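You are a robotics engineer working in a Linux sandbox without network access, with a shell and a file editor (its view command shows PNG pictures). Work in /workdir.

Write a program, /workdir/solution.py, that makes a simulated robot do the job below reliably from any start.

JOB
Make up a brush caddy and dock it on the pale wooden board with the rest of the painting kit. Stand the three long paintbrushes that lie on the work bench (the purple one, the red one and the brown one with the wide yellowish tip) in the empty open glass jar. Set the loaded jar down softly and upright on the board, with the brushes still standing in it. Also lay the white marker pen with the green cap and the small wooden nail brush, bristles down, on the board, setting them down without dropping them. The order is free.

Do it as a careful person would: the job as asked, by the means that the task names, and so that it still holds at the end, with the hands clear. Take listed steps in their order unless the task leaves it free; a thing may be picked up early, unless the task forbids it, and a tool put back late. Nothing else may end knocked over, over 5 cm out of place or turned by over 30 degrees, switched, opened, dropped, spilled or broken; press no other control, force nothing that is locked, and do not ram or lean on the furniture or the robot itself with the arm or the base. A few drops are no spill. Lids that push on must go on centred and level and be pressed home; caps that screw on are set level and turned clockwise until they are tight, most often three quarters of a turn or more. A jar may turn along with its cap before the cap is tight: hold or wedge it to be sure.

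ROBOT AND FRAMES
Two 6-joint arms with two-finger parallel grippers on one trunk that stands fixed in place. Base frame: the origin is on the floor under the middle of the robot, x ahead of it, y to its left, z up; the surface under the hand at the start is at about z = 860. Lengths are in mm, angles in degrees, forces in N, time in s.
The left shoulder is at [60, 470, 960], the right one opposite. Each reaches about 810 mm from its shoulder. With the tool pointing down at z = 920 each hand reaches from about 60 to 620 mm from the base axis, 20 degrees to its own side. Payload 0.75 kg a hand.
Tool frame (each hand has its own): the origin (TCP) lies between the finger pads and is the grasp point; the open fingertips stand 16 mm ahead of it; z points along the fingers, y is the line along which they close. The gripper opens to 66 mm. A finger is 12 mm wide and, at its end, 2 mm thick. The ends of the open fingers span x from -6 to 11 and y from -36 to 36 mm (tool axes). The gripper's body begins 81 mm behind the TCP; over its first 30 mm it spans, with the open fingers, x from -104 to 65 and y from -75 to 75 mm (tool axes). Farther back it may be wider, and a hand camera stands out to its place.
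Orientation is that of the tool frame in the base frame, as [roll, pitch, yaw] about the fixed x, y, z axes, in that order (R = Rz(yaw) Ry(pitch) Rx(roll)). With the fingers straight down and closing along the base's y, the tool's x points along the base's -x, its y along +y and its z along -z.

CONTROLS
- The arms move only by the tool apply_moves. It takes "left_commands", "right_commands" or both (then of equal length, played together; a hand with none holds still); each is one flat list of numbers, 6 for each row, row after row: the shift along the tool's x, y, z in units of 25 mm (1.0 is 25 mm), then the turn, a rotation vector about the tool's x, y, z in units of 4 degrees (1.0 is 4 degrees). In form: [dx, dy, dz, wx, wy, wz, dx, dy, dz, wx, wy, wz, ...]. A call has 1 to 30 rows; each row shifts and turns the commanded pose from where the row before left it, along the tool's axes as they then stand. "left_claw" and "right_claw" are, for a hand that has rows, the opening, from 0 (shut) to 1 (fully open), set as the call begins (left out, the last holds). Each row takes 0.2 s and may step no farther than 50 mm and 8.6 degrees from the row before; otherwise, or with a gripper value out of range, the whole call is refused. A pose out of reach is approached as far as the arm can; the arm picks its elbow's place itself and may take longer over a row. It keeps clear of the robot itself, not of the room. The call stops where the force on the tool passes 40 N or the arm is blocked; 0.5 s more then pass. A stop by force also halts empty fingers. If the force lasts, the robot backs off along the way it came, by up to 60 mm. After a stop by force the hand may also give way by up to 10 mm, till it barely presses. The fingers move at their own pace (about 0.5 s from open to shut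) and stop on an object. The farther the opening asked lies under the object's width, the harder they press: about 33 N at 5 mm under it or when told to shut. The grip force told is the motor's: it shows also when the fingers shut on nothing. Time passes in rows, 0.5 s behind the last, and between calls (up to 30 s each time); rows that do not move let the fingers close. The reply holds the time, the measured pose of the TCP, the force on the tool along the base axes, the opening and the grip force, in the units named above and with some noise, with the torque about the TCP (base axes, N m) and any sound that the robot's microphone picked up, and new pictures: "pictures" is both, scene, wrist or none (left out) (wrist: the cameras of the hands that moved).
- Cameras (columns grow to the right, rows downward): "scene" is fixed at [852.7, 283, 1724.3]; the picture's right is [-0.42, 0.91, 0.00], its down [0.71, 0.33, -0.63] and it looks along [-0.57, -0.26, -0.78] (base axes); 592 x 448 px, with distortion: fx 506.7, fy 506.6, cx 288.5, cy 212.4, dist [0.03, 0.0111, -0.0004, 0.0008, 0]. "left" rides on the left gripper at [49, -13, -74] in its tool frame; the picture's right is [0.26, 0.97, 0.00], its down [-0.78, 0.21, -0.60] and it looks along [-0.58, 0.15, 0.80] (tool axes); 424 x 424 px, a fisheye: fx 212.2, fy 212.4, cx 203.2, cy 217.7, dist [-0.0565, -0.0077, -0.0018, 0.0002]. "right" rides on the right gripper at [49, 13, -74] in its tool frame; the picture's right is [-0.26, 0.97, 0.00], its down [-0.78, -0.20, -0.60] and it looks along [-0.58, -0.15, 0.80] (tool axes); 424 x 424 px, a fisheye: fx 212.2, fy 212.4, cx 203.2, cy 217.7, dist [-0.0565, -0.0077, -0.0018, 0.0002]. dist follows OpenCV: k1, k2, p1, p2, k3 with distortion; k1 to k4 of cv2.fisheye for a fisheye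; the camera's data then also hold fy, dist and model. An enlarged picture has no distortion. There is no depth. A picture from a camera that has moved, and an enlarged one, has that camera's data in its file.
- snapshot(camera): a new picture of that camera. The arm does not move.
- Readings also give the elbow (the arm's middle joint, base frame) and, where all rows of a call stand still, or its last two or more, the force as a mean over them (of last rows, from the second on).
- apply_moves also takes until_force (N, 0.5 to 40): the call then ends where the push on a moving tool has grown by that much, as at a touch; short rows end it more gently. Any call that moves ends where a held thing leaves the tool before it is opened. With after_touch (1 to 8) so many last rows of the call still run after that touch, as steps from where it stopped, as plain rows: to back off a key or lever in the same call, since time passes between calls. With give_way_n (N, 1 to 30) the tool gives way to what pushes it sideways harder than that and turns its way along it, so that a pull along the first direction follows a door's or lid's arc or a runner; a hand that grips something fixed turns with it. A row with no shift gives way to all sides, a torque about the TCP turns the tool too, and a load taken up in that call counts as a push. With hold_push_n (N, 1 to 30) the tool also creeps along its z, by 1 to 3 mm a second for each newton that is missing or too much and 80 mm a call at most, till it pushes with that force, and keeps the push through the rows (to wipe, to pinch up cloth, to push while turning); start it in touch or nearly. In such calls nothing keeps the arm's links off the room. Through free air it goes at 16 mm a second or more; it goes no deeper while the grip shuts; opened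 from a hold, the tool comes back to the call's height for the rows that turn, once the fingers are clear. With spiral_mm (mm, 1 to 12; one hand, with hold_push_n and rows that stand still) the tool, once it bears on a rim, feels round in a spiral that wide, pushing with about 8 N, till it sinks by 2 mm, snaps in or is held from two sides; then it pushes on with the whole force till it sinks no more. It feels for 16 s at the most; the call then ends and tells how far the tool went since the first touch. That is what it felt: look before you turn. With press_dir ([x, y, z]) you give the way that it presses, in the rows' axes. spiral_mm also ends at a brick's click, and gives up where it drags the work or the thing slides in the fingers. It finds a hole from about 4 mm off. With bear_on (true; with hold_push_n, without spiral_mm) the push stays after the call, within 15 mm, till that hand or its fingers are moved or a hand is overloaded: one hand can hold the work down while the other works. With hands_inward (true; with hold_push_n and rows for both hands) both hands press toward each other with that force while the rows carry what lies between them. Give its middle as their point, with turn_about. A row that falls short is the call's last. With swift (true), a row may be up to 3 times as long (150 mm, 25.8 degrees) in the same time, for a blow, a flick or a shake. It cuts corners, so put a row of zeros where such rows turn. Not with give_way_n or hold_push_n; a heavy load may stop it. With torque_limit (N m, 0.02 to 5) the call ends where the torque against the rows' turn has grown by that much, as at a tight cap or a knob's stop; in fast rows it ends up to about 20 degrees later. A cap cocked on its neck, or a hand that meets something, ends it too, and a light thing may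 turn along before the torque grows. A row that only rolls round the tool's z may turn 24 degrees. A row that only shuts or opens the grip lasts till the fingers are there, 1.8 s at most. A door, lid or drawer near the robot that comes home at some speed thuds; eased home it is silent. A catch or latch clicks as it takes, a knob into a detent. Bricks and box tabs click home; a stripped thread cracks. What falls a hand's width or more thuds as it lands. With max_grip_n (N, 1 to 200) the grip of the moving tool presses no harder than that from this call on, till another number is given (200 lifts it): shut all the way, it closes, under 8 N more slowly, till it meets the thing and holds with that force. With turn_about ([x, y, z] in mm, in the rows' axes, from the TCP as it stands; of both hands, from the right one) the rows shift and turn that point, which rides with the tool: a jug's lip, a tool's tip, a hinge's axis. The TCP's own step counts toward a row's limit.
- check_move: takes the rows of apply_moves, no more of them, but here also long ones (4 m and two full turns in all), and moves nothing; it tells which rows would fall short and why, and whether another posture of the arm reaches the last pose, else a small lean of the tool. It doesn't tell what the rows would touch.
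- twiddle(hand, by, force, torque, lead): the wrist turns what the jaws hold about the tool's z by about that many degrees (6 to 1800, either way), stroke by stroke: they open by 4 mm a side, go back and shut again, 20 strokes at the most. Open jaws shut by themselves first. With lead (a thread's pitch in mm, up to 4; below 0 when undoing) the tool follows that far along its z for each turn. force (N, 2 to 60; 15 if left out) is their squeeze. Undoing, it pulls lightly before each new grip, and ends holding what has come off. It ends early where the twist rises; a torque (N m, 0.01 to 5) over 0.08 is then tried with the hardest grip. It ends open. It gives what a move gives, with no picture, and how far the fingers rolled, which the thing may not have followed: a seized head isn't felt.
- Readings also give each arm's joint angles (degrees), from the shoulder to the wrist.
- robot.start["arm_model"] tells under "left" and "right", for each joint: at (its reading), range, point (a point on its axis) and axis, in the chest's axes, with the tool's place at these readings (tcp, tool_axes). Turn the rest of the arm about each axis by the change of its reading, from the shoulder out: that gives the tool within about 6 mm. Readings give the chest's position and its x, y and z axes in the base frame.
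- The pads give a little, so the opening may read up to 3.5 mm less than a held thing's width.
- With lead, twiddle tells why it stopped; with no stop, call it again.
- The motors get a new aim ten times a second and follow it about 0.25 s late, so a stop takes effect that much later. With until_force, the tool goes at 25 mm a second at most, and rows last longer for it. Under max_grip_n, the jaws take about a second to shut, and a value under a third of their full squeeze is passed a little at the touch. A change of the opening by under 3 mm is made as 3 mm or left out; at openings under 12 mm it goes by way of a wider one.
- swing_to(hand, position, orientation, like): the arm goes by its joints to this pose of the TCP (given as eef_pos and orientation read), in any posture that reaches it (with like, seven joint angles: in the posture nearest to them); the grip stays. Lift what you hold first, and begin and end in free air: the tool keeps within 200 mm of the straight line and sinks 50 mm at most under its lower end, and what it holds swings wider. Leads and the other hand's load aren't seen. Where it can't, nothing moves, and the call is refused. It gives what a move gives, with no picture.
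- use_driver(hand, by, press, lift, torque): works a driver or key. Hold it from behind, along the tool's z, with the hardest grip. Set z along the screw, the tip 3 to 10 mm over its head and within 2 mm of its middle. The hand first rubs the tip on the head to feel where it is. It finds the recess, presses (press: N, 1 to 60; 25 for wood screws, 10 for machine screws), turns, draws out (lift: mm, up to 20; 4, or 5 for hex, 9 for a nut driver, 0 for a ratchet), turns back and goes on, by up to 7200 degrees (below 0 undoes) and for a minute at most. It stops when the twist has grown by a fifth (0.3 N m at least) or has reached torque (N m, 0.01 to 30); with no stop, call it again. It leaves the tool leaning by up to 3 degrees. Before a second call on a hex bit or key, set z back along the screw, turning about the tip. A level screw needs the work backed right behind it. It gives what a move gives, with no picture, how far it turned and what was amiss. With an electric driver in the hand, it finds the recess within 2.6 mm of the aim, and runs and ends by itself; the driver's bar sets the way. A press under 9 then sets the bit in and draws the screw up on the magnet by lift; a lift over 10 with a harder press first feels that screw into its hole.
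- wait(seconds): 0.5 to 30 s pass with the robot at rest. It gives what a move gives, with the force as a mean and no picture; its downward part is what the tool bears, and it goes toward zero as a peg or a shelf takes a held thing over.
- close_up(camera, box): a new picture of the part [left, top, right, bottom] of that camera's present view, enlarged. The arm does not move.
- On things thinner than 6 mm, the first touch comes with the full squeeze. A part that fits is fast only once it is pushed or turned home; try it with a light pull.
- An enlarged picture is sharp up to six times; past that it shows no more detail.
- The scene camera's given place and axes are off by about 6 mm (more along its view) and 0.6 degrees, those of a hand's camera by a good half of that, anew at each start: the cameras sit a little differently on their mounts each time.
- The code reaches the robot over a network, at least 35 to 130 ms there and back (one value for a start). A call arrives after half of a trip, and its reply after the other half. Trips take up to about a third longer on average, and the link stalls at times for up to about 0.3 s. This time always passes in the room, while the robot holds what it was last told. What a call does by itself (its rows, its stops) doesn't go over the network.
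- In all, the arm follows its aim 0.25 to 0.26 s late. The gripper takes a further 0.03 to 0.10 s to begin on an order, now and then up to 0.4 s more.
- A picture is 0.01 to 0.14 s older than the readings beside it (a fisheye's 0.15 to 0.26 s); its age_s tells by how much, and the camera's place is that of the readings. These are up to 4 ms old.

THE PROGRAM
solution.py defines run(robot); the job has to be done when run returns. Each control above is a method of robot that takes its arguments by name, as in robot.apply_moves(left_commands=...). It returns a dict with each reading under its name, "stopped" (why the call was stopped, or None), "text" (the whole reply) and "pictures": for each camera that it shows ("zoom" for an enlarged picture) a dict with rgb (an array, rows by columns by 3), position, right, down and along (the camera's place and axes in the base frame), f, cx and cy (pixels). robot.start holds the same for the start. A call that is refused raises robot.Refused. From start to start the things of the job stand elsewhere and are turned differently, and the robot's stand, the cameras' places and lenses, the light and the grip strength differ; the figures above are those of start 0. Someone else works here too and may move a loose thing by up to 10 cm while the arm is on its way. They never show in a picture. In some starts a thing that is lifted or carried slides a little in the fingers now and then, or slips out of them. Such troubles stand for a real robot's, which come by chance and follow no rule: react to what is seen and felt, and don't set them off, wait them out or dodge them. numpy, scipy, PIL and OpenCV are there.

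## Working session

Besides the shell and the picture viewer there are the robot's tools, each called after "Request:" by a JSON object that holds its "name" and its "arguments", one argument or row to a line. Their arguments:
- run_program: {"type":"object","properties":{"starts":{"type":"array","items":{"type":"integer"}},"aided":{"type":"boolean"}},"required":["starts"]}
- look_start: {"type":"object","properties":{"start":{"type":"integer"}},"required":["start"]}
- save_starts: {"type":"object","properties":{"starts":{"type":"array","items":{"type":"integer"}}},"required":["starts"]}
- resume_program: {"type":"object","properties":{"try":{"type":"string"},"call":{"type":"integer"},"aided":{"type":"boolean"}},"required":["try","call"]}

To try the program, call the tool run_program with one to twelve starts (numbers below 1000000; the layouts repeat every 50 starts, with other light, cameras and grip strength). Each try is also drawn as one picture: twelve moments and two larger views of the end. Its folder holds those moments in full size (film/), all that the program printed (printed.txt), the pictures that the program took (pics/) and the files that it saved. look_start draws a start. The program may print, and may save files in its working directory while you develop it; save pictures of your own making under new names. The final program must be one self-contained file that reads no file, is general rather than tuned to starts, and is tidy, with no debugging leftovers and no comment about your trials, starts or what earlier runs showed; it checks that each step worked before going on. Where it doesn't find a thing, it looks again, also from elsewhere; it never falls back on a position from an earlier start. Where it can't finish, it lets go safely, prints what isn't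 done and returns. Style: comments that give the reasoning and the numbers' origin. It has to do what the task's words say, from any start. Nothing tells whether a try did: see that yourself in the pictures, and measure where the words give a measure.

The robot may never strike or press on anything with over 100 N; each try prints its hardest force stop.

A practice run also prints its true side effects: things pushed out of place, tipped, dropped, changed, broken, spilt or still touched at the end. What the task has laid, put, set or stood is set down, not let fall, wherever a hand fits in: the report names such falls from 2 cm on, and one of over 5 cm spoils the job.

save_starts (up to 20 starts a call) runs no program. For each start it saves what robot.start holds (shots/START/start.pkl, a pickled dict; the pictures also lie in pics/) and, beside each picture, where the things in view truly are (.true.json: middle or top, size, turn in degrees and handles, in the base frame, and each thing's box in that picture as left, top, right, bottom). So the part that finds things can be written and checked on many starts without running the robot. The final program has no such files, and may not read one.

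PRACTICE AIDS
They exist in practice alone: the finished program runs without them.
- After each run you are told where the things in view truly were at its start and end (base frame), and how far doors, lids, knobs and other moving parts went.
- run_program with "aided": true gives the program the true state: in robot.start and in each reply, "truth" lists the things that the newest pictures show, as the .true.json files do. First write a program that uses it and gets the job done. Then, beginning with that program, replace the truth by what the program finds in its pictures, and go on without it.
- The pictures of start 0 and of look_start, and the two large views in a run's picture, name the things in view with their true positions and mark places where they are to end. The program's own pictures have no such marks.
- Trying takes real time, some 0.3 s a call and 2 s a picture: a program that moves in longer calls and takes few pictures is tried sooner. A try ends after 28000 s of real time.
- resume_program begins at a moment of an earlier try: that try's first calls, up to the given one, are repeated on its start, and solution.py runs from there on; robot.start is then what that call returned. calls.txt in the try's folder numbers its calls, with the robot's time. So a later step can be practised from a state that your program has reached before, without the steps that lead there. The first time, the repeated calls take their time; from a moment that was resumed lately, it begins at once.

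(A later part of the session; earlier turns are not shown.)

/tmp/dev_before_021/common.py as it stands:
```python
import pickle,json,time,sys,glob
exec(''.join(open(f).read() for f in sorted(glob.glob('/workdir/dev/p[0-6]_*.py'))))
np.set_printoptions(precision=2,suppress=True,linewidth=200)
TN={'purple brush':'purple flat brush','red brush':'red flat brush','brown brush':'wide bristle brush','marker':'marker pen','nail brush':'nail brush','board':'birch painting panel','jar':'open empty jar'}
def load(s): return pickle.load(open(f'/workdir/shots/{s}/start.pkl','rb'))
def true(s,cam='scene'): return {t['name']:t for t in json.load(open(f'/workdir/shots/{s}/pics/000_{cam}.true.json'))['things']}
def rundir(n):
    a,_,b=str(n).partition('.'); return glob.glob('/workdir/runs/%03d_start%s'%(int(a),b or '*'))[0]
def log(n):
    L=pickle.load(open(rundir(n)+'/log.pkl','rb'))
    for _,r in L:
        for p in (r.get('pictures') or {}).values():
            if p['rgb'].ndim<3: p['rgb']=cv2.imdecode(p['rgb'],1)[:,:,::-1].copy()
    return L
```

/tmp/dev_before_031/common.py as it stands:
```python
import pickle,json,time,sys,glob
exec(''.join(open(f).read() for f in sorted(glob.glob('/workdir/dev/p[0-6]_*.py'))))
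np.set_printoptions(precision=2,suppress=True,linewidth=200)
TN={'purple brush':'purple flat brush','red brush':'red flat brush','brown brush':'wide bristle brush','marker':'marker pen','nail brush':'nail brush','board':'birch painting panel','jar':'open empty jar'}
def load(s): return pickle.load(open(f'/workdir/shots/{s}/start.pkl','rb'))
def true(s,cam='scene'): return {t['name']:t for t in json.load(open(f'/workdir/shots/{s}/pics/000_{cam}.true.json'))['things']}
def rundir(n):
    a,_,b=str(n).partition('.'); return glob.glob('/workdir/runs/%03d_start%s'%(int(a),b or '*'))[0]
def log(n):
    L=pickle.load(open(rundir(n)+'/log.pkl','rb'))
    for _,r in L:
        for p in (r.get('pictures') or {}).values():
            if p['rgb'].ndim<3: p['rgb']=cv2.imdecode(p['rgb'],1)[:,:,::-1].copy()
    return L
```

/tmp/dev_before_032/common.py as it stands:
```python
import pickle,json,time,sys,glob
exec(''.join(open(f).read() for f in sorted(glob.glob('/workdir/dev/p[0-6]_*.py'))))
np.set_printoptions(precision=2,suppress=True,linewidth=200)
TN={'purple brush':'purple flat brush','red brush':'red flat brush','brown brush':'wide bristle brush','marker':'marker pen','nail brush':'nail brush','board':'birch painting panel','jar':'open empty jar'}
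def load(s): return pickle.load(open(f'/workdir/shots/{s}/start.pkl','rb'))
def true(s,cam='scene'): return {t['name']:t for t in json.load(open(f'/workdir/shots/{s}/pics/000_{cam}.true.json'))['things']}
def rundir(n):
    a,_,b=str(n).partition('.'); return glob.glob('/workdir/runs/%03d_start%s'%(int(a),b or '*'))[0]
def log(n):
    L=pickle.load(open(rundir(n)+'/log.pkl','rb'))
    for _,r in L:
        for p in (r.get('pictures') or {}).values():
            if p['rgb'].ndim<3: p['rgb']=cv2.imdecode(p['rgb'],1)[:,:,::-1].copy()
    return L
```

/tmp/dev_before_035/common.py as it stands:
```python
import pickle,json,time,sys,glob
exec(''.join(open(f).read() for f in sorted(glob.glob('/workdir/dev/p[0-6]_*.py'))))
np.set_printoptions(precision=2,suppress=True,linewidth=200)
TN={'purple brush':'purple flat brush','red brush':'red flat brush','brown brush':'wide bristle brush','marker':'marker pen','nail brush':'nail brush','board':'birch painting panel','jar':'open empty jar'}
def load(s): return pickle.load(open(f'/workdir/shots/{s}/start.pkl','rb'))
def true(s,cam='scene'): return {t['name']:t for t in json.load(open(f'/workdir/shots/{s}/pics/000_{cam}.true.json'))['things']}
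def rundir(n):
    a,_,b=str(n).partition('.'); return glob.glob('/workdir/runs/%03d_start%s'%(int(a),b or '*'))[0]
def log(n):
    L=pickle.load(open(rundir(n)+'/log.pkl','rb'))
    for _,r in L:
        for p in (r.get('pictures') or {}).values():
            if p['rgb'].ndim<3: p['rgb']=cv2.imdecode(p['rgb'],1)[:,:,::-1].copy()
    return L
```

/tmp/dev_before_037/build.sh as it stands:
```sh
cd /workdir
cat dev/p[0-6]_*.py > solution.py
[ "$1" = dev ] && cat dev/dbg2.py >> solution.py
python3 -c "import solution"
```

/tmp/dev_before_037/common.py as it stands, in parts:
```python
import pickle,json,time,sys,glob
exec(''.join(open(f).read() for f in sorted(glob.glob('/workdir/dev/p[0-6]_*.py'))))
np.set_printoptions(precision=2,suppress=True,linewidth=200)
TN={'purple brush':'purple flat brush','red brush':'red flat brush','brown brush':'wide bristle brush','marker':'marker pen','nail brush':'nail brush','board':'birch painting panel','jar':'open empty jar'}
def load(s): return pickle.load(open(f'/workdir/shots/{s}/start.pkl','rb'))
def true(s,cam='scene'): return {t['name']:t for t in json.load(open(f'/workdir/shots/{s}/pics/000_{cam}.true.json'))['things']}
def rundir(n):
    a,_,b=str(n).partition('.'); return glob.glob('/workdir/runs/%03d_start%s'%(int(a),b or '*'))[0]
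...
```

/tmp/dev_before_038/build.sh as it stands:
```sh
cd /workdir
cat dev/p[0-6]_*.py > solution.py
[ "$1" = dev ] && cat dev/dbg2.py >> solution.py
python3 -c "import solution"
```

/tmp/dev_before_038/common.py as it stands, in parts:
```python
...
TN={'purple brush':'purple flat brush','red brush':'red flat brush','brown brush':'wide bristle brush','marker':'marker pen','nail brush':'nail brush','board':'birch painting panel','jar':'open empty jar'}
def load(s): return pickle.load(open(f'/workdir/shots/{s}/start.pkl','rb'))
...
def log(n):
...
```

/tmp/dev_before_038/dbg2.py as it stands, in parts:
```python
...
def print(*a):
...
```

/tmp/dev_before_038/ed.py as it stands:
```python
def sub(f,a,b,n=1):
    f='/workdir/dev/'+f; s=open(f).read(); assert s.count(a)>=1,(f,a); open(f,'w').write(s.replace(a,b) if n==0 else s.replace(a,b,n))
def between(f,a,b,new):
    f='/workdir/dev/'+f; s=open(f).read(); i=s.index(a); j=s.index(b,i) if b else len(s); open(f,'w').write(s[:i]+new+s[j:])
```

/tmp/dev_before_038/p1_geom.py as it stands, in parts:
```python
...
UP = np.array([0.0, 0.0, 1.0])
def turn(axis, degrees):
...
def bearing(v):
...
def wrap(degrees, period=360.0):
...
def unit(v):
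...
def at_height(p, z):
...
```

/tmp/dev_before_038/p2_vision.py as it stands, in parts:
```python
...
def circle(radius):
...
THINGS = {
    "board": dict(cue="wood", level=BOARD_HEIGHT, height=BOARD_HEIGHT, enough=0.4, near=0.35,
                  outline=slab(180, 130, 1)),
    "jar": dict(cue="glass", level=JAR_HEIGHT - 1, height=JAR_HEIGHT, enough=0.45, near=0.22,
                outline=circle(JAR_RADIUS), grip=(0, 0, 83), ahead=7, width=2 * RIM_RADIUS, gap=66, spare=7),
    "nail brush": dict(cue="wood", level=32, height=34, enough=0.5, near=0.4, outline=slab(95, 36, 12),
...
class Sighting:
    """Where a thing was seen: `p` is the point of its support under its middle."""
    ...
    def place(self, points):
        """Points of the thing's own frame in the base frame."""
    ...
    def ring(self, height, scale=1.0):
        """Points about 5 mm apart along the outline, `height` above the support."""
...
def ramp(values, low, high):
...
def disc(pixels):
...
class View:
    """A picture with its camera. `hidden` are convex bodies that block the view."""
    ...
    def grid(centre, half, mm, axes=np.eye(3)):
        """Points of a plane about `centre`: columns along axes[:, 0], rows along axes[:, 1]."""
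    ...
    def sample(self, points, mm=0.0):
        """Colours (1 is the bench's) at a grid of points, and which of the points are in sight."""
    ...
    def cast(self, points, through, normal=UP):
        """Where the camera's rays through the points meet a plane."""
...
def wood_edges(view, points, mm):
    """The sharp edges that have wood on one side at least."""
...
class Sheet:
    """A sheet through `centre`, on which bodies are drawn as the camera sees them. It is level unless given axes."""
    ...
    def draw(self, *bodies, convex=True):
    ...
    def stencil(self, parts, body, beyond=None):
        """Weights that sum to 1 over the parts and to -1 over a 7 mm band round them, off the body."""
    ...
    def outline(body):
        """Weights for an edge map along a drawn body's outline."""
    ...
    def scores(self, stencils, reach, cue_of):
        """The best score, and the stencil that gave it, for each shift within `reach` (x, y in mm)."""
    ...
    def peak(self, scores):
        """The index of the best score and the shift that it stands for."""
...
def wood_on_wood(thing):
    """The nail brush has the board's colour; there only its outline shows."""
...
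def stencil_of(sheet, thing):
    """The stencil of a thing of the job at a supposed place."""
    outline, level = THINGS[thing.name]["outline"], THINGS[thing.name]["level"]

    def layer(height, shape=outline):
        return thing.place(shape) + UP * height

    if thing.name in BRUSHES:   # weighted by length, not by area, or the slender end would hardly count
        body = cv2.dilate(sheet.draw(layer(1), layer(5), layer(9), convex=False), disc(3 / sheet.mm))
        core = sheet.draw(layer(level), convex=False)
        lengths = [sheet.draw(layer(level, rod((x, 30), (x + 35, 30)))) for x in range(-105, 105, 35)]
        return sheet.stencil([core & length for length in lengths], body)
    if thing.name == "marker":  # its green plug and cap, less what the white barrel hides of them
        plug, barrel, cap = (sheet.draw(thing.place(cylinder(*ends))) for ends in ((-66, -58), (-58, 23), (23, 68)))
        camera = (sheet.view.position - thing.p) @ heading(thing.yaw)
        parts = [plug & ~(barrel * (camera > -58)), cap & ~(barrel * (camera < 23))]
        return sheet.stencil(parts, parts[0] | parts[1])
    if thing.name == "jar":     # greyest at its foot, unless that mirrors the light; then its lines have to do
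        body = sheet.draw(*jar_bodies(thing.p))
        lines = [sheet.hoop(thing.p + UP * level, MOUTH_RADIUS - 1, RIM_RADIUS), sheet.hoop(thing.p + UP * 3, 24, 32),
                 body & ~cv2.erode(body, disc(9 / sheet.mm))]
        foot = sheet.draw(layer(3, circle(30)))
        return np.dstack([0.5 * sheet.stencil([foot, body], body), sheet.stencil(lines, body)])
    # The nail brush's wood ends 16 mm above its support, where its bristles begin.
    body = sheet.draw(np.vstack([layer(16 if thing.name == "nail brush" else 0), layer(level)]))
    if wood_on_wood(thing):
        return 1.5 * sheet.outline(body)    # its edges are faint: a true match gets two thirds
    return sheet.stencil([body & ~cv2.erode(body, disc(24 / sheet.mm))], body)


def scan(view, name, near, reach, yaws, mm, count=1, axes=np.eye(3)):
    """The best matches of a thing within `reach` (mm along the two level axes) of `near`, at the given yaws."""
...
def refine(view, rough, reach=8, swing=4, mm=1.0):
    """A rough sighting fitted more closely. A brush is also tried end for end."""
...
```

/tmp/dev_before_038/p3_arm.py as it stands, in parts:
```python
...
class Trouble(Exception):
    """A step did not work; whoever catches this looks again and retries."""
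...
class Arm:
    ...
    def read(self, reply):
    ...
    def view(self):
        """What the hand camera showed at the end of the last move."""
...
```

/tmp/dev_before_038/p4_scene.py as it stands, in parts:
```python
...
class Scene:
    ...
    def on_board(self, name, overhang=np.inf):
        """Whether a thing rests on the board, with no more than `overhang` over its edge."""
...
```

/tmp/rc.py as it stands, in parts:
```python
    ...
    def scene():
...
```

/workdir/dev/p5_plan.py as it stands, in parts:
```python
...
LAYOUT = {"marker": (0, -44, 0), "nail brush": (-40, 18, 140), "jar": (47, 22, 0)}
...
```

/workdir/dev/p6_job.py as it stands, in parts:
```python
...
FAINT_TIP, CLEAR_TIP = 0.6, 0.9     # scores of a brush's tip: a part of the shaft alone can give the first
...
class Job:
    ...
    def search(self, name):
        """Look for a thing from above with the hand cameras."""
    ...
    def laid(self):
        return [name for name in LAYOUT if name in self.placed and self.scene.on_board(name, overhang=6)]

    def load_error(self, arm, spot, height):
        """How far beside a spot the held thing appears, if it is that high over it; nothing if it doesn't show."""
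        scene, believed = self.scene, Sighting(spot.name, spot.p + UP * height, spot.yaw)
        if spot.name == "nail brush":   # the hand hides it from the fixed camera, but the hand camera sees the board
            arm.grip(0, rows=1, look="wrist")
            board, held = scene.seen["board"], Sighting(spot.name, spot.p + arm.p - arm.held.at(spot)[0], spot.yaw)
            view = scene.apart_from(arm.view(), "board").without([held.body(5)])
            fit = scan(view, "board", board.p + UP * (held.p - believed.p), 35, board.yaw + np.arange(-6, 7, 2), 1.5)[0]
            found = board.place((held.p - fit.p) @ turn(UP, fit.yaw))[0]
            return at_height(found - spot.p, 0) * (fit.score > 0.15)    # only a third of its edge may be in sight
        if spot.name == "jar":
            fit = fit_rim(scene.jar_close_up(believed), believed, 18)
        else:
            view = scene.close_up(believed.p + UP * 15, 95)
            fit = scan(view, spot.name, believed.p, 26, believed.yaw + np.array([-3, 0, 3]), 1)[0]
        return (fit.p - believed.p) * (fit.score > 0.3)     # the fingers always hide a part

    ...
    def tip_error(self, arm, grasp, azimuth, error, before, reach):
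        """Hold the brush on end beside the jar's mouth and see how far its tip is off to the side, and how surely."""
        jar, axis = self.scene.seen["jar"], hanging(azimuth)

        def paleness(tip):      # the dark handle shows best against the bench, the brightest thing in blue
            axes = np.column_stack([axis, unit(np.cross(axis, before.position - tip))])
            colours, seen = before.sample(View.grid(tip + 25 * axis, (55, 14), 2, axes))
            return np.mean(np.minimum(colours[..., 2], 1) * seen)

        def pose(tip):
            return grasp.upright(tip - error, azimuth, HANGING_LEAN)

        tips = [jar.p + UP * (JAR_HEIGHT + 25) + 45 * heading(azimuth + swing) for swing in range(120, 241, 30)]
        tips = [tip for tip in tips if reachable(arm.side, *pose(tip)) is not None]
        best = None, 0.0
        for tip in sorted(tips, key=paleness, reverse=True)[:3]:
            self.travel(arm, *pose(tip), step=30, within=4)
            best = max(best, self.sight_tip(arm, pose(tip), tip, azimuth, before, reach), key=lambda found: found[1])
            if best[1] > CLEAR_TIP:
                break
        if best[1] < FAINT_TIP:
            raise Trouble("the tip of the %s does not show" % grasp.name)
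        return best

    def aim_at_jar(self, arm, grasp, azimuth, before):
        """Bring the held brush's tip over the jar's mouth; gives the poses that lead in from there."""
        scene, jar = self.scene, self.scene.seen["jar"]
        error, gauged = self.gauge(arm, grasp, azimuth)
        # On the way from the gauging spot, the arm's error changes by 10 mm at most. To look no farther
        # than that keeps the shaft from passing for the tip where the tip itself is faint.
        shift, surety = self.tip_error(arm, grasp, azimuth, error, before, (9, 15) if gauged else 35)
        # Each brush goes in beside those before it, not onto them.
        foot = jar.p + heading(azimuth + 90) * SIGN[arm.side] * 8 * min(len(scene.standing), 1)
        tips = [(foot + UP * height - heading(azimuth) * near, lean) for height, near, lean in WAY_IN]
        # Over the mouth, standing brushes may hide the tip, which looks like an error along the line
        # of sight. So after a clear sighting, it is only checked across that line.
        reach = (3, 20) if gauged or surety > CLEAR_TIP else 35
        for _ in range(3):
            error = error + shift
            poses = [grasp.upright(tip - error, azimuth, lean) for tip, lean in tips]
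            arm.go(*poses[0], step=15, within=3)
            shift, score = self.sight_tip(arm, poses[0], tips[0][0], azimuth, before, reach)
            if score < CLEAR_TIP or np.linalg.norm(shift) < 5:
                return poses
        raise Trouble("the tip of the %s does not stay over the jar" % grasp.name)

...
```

View /workdir/runs/038_start777/film.png

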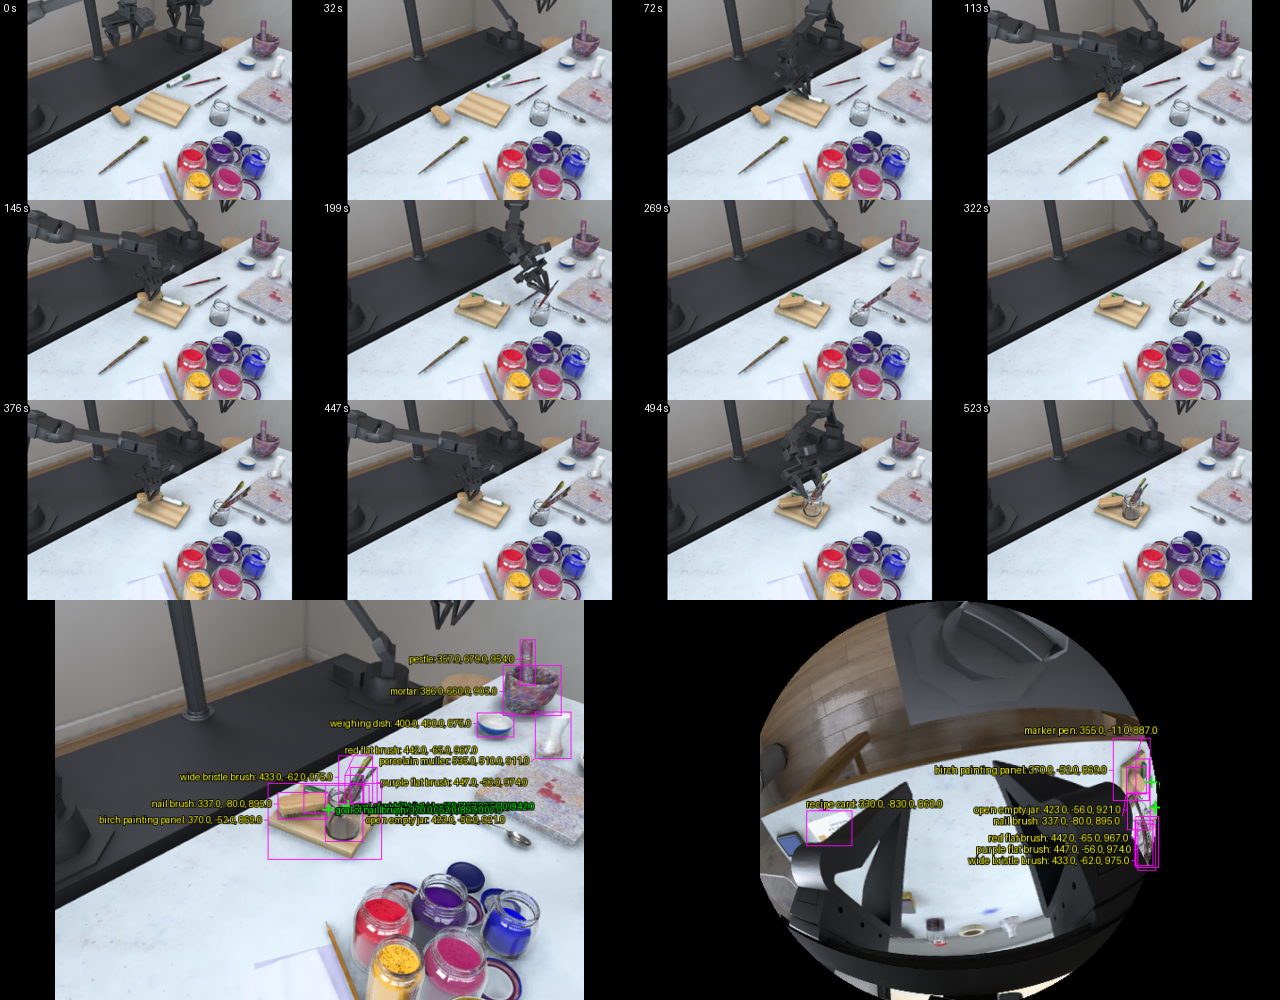

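```bash
cd /workdir && cat > /tmp/a.py <<'E'
exec(open('dev/common.py').read())
import re
rows=[]
for d in sorted(glob.glob('runs/03[3-8]_*')):
    try: T=open(d+'/trace.txt').read().split('\n')
    except: continue
    cam=np.array(json.load(open(glob.glob(d+'/pics/*scene*.json')[0]))['position']) if glob.glob(d+'/pics/*scene*.json') else None
    be=None; out=[]; ready=False
    for l in T:
        m=re.search(r'(\d+) inspect -> <(board|nail brush) \[(.*?)\] y(\S+) s(\S+) err \[(.*?)\] (\S+)>',l)
        if 'set_down' in l and 'nail' in l: ready=True
        if m:
            p=np.array(m.group(3).split(),float); e=np.array(m.group(6).split(),float)
            if m.group(2)=='board' and float(m.group(5))>0.4: be=e
            elif p[2]>870 and ready:
                R=turn(UP,bearing(p-cam))[:2,:2]; r=(e-be)@R
                out.append('%s:(%d %d y%d s%s)'%(m.group(1),*r.round(),wrap(float(m.group(4))-bearing(p-cam),180),m.group(5))); ready=False
    print(d[5:],' '.join(out))
E
python3 /tmp/a.py
```

```text
033_start278 66:(0 0 y-5 s0.81)
033_start301 73:(-4 -1 y53 s0.81)
033_start312 75:(-3 0 y-37 s0.74)
033_start323 66:(-3 1 y30 s0.76)
033_start334 81:(-1 0 y87 s0.57)
033_start355 46:(0 -1 y33 s0.71)
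033_start366 66:(-8 1 y6 s0.64)
033_start377 79:(1 0 y81 s0.57)
033_start388 68:(-3 -1 y7 s0.63)
033_start63 111:(-1 0 y-29 s0.80)
034_start107 86:(1 -1 y21 s0.68)
034_start377 73:(0 1 y81 s0.71)
034_start405 70:(2 0 y88 s0.60)
034_start416 65:(0 -1 y29 s0.62)
034_start427 44:(-1 -1 y6 s0.68)
034_start438 73:(1 -1 y1 s0.65)
034_start459 79:(-10 1 y-80 s0.53)
034_start470 74:(0 0 y83 s0.60)
034_start481 65:(-1 1 y-86 s0.68)
034_start86 85:(0 0 y19 s0.64)
035_start502 56:(-9 0 y-63 s0.54)
035_start505 50:(-4 0 y65 s0.61)
035_start507 71:(-1 0 y-89 s0.56)
035_start509 82:(-1 1 y-47 s0.54)
035_start513 92:(-1 0 y89 s0.71)
035_start517 81:(-9 -2 y5 s0.67)
035_start520 68:(0 0 y72 s0.74)
035_start526 73:(-1 1 y-81 s0.59)
035_start530 67:(8 4 y66 s0.64)
035_start533 84:(0 0 y67 s0.62)
035_start539 66:(-3 -1 y-89 s0.66)
036_start507 67:(0 1 y-89 s0.58)
036_start520 72:(0 0 y74 s0.73)
036_start552 49:(-8 -1 y-57 s0.56)
036_start559 71:(-1 1 y-40 s0.75)
036_start567 76:(-6 -1 y-20 s0.81)
036_start580 72:(-4 -1 y-41 s0.42)
036_start589 72:(0 0 y49 s0.76)
036_start663 103:(3 0 y-37 s0.72)
037_start567 78:(-6 -1 y-22 s0.73)
037_start580 70:(-1 0 y-38 s0.77)
037_start603 69:(-2 1 y35 s0.67)
037_start614 68:(0 2 y58 s0.70)
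037_start625 71:(-5 0 y36 s0.66)
037_start636 75:(0 0 y67 s0.61)
037_start658 109:(-1 1 y-23 s0.80)
037_start669 50:(1 -1 y-69 s0.73)
037_start671 70:(-1 0 y-59 s0.62)
037_start682 48:(0 1 y57 s0.71)
038_start567 137:(-6 -1 y-18 s0.60) 162:(-6 -1 y-21 s0.74)
038_start580 69:(-1 1 y-38 s0.75)
038_start702 40:(1 -1 y-76 s0.56)
038_start713 105:(0 1 y-48 s0.79)
038_start724 67:(1 -1 y79 s0.58)
038_start735 67:(1 1 y58 s0.61)
038_start756 69:(-8 -2 y2 s0.70)
038_start768 67:(-5 1 y-54 s0.76)
038_start777 71:(-13 1 y-78 s0.52) 95:(-15 1 y-80 s0.54) 218:(-15 1 y-80 s0.54) 240:(-15 1 y-80 s0.54) 263:(-13 1 y-80 s0.55) 286:(-14 1 y-80 s0.56)
038_start789 69:(0 -1 y-85 s0.59)
```

```bash
cd /workdir && cat > /tmp/nb.py <<'E'
exec(open('dev/common.py').read())
import re
# collect close-ups of the nail brush on the board, with its true place in the camera's own frame (via the board's error)
data=[]
for d in sorted(glob.glob('runs/03[3-8]_*')):
    T=open(d+'/trace.txt').read().split('\n')
    be=None; ready=False; items=[]; fingers=[]
    for l in T:
        m=re.search(r'(\d+) inspect -> <(board|nail brush) \[(.*?)\] y(\S+) s(\S+) err \[(.*?)\] (\S+)>',l)
        if 'set_down' in l and 'nail' in l: ready=True
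        if m:
            p=np.array(m.group(3).split(),float); e=np.array(m.group(6).split(),float)
            if m.group(2)=='board' and float(m.group(5))>0.4 and be is None: be=e; bi=(int(m.group(1)),p,float(m.group(4)))
            elif m.group(2)!='board' and p[2]>870 and ready:
                items.append((int(m.group(1)),p-np.append(e,0),float(m.group(4))-float(m.group(7)))); ready=False
    if not items: continue
    L=pickle.load(open(d+'/log.pkl','rb'))
    def pic(i):
        p=dict(L[i][1]['pictures']['zoom']); p['rgb']=cv2.imdecode(p['rgb'],1)[:,:,::-1].copy(); return p
    def truth(i,n):
        for k in range(i,-1,-1):
            for t in L[k][1].get('truth') or []:
                if t['name']==TN[n]: return t
    # aim: refit the board with the raw camera, then turn the camera so that it fits the truth
    tb=truth(bi[0],'board'); v=View(pic(bi[0])); tp=at_height(tb['centre'],860)
    f=refine(v,Sighting('board',tp,tb['yaw']),45,2)
    aim=Rotation.from_rotvec(np.cross(unit(f.p+UP*18-v.position),unit(tp+UP*18-v.position))).as_matrix()
    for i,p,yaw in items[:1]:
        P=pic(i); P.update({a:aim@P[a] for a in('right','down','along')})
        T_={n:truth(i,n) for n in('board','marker','nail brush','jar')}
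        data.append((d[5:],P,{n:(at_height(t['centre'],860 if n=='board' or t['centre'][2]<{'marker':880,'nail brush':888,'jar':912}[n] else 878),t['yaw']) for n,t in T_.items()}))
pickle.dump(data,open('/tmp/nb.pkl','wb')); print(len(data))
E
python3 /tmp/nb.py && cat > /tmp/nb2.py <<'E'
exec(open('dev/common.py').read())
data=pickle.load(open('/tmp/nb.pkl','rb')); ims=[]
for name,P,T in data:
    if name in('038_start777','034_start459','035_start502','035_start517','036_start552','038_start756','038_start567','033_start366'):
        v=View(P); t=Sighting('nail brush',*T['nail brush'])
        ax=np.column_stack([unit(np.cross(t.p-v.position,UP)),-unit(at_height(t.p-v.position,0)),UP])
        G=View.grid(t.p+UP*20,(75,65),0.4,ax); c=v.sample(G)[0]; im=np.clip(c*220,0,255).astype(np.uint8).copy()
        im2=im.copy()
        for z,col in((0,(255,0,0)),(16,(0,255,0)),(32,(0,0,255))):
            q=(v.cast(t.ring(z),t.p+UP*20)-t.p-UP*20)@ax[:,:2]/0.4+np.array(G.shape[1::-1])//2
            for u in q: cv2.circle(im2,tuple(int(k) for k in u),1,col,-1)
        ims.append(np.vstack([im,im2]))
cv2.imwrite('view/a.png',np.vstack([np.hstack(ims[:4]),np.hstack(ims[4:8])])[:,:,::-1])
E
python3 /tmp/nb2.py
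```

```text
59
```

View /workdir/view/a.png

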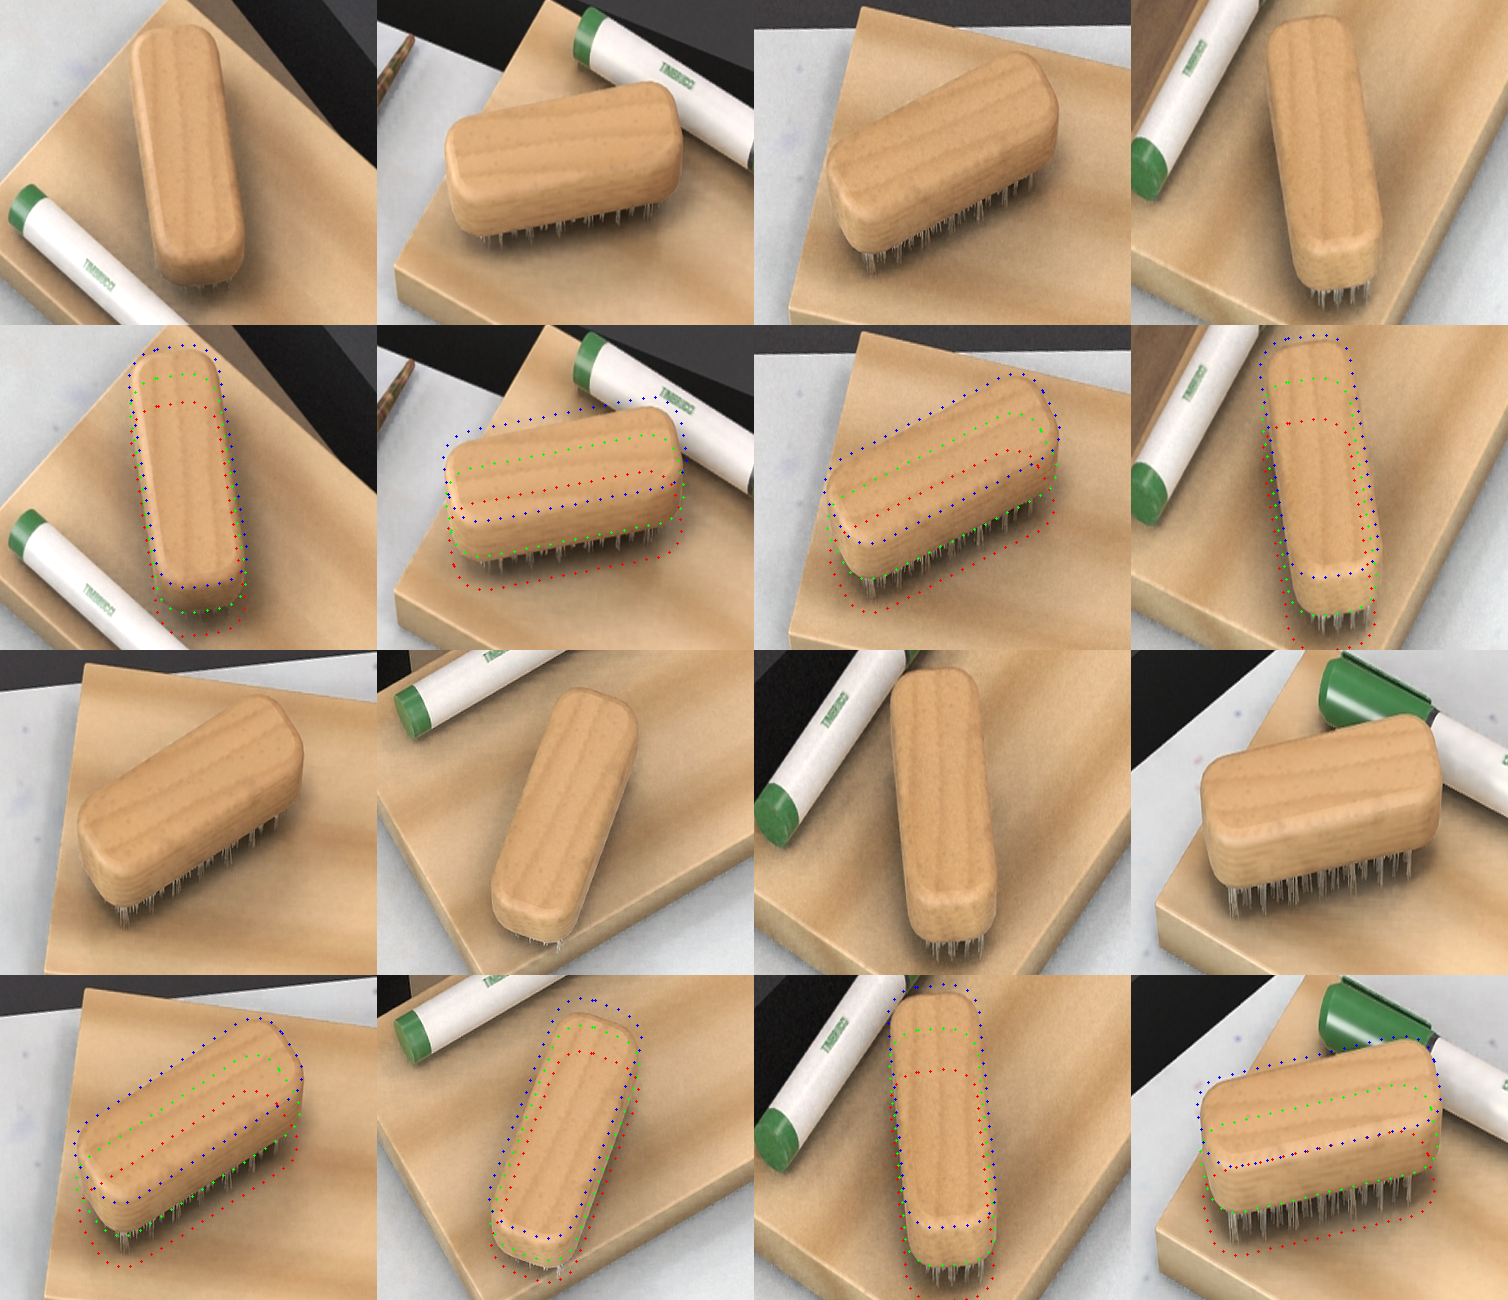

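```bash
cd /workdir && cat > /tmp/nb3.py <<'E'
exec(open('dev/common.py').read())
data=pickle.load(open('/tmp/nb.pkl','rb'))
def fit(view,near,yaws,reach,mm,top,w,faint):
    sheet=Sheet(view,near+UP*32,1.25*47.5+48+15,mm); o=THINGS['nail brush']['outline']; st=[]
    for y in yaws:
        t=Sighting('nail brush',near,y)
        body=sheet.draw(np.vstack([t.place(o)+UP*16,t.place(o)+UP*top]))
        rim=body&~cv2.erode(body,disc(12/mm))
        st.append(np.dstack([1.5*sheet.outline(body),w*sheet.stencil([rim],body)]))
    def cue(points):
        c,seen=view.sample(points,mm)
        light=ramp(c[...,0]/np.maximum(cv2.medianBlur(np.clip(c[...,0]*160,0,255).astype(np.uint8),int(60/mm)|1)/160,0.05),0.6,0.95)
        return np.dstack([wood_edges(view,points,mm),np.where(seen,light,0.8)]).astype(np.float32)
    sc,wh=sheet.scores(st,reach,cue); at,sh=sheet.peak(sc)
    return Sighting('nail brush',near+sh,yaws[wh[at]],sc[at])
for top,w in((32,0),(29,0),(27,0),(29,0.3),(29,0.6),(27,0.5)):
    E=[];S=[]
    for name,P,T in data:
        v=View(P); t=Sighting('nail brush',*T['nail brush'])
        f=fit(v,t.p,t.yaw+np.arange(-8,9,2.),20,1,top,w,0)
        E.append(((f.p-t.p)@turn(UP,bearing(t.p-v.position)))[:2]); S.append(f.score)
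    E=np.array(E); print(top,w,'along',np.sort(E[:,0].round())[[0,1,2,3,5,8,29,-3,-2,-1]],'across',np.abs(E[:,1]).max().round(),'score',np.sort(S)[[0,1,2,5,29,-1]])
E
python3 /tmp/nb3.py
```

```text
32 0 along [-11. -11. -10. -10.  -8.  -7.  -1.   2.   2.   3.] across 3.0 score [0.56 0.57 0.57 0.61 0.71 0.91]
29 0 along [-6. -6. -5. -1. -1. -1.  1.  4.  5. 10.] across 3.0 score [0.65 0.67 0.67 0.69 0.84 1.03]
27 0 along [-2. -2. -2. -1.  0.  0.  2.  7.  7.  9.] across 2.0 score [0.65 0.65 0.67 0.68 0.8  1.02]
29 0.3 along [-6. -6. -6. -1. -1.  0.  1.  4.  5. 10.] across 2.0 score [0.66 0.73 0.74 0.78 0.9  1.15]
29 0.6 along [-6. -2. -1. -1. -1.  0.  1.  4.  5. 10.] across 2.0 score [0.7  0.77 0.79 0.81 0.98 1.27]
27 0.5 along [-2. -2. -1.  0.  0.  1.  2.  6.  7.  8.] across 2.0 score [0.71 0.73 0.73 0.78 0.95 1.22]
```

```bash
cd /workdir && python3 - <<'E'
exec(open('dev/ed.py').read())
sub('p2_vision.py','''    body = sheet.draw(np.vstack([layer(16 if thing.name == "nail brush" else 0), layer(level)]))
    if wood_on_wood(thing):
        return 1.5 * sheet.outline(body)    # its edges are faint: a true match gets two thirds
''','''    if wood_on_wood(thing):     # its faint edges score half when they match; the top one is rounded off by 4 mm
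        return 1.5 * sheet.outline(sheet.draw(np.vstack([layer(16), layer(level - 4)])))
    body = sheet.draw(np.vstack([layer(16 if thing.name == "nail brush" else 0), layer(level)]))
''')
sub('p6_job.py','''        if best[1] < FAINT_TIP:
            raise Trouble("the tip of the %s does not show" % grasp.name)
        return best
''','''        return best
''')
sub('p6_job.py','''(9, 15) if gauged else 35)
''','''(9, 15) if gauged else 35)
        if surety < (FAINT_TIP / 2 if gauged else FAINT_TIP):
            raise Trouble("the tip of the %s does not show" % grasp.name)
        if gauged and surety < CLEAR_TIP:       # a faint sighting tells less than the gauging did
            shift = np.zeros(3)
''')
sub('p6_job.py','''        return [name for name in LAYOUT if name in self.placed and self.scene.on_board(name, overhang=6)]
''','''        """The things that have been set on the board. Each move is a risk, so the third need not be as neat."""
        return [name for name in LAYOUT
                if name in self.placed and self.scene.on_board(name, overhang=6 if self.tries[name] < 3 else 12)]
''')
E
python3 dev/logsheet.py 4 38.713:94,99 38.789:58,64 38.567:120,125 38.777:61,66
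```

```text
(no output)
```

View /workdir/view/a.png

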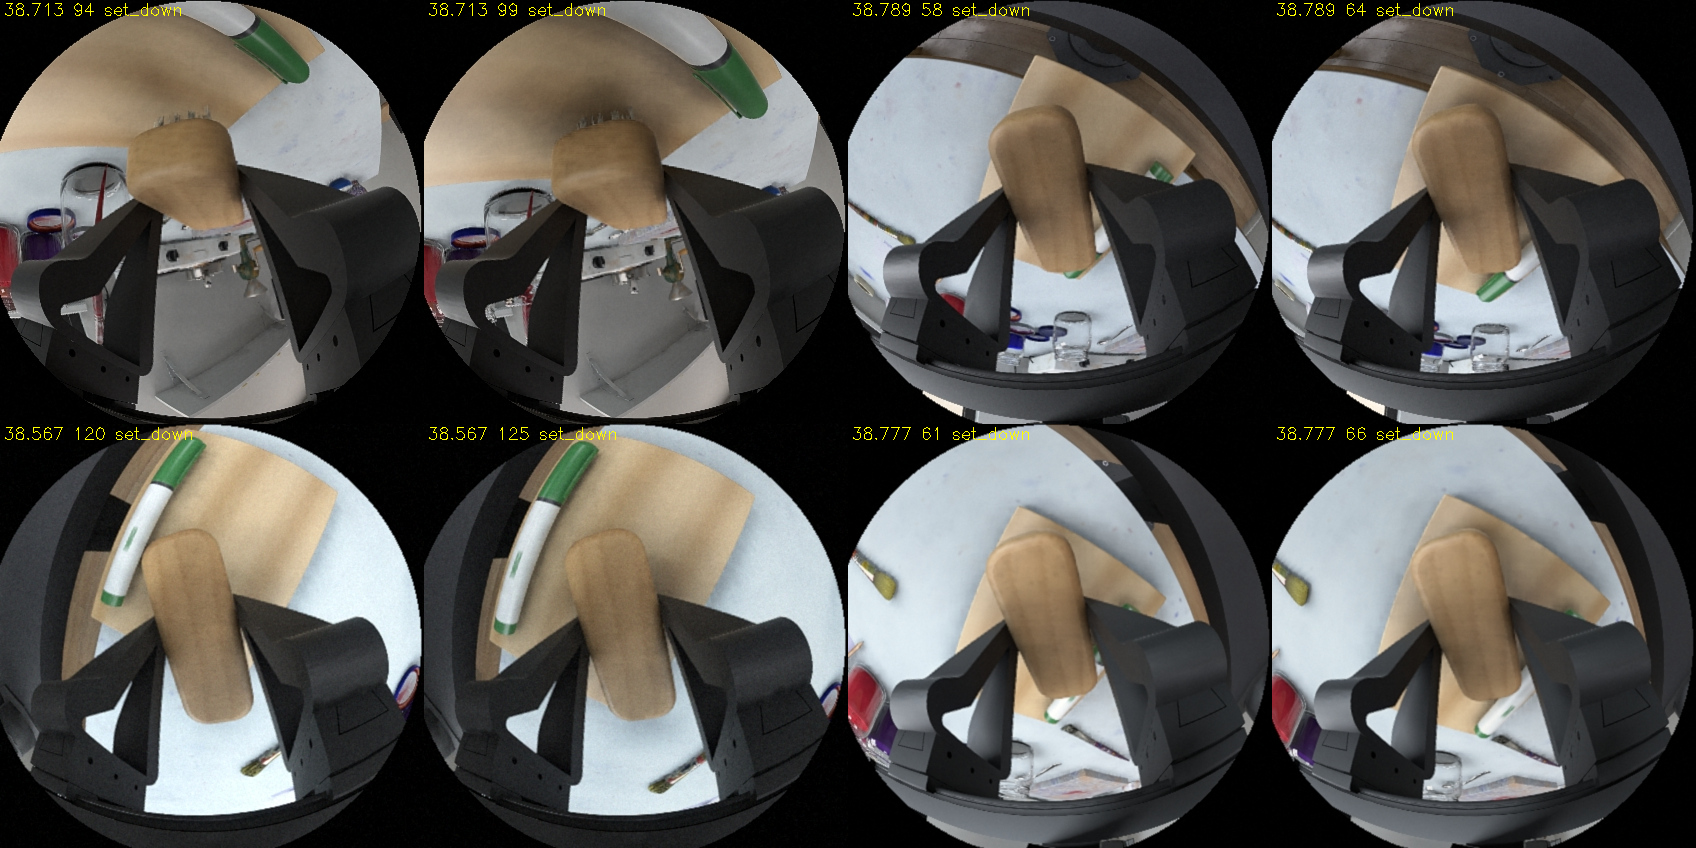

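```bash
cd /workdir && python3 - <<'E'
exec(open('dev/ed.py').read())
sub('p6_job.py','''            found = board.place((held.p - fit.p) @ turn(UP, fit.yaw))[0]
            return at_height(found - spot.p, 0) * (fit.score > 0.15)    # only a third of its edge may be in sight
''','''            error = at_height(board.place((held.p - fit.p) @ turn(UP, fit.yaw))[0] - spot.p, 0)
            # A third of the board's edge has to be in sight, and the error no more than the arm can make.
            return error * (fit.score > 0.15 and np.linalg.norm(error) < 25)
''')
E
sh dev/build.sh dev && awk 'length>120{print FILENAME": "FNR}' dev/p[0-6]_*.py
cat > /tmp/c.py <<'E'
exec(open('dev/common.py').read())
L=log('38.777')
for i in (73,74,196,197):
    r=L[i][1]; t=[t for k in range(i+1) for t in (L[k][1].get('truth') or []) if t['name']=='nail brush'][-1]
    v=View(r['pictures']['right']); f=scan(v,'nail brush',at_height(t['centre'],878),25,t['yaw']+np.arange(-8,9),1)[0]; print(f.p-at_height(t['centre'],878),f.score)
E
python3 /tmp/c.py
```

```text
[ 7. 10.  0.] 0.5562962293624878
[ 4. 11.  0.] 0.6147316098213196
[ 8. 11.  0.] 0.5906142592430115
[ 4. 10.  0.] 0.634367048740387
```

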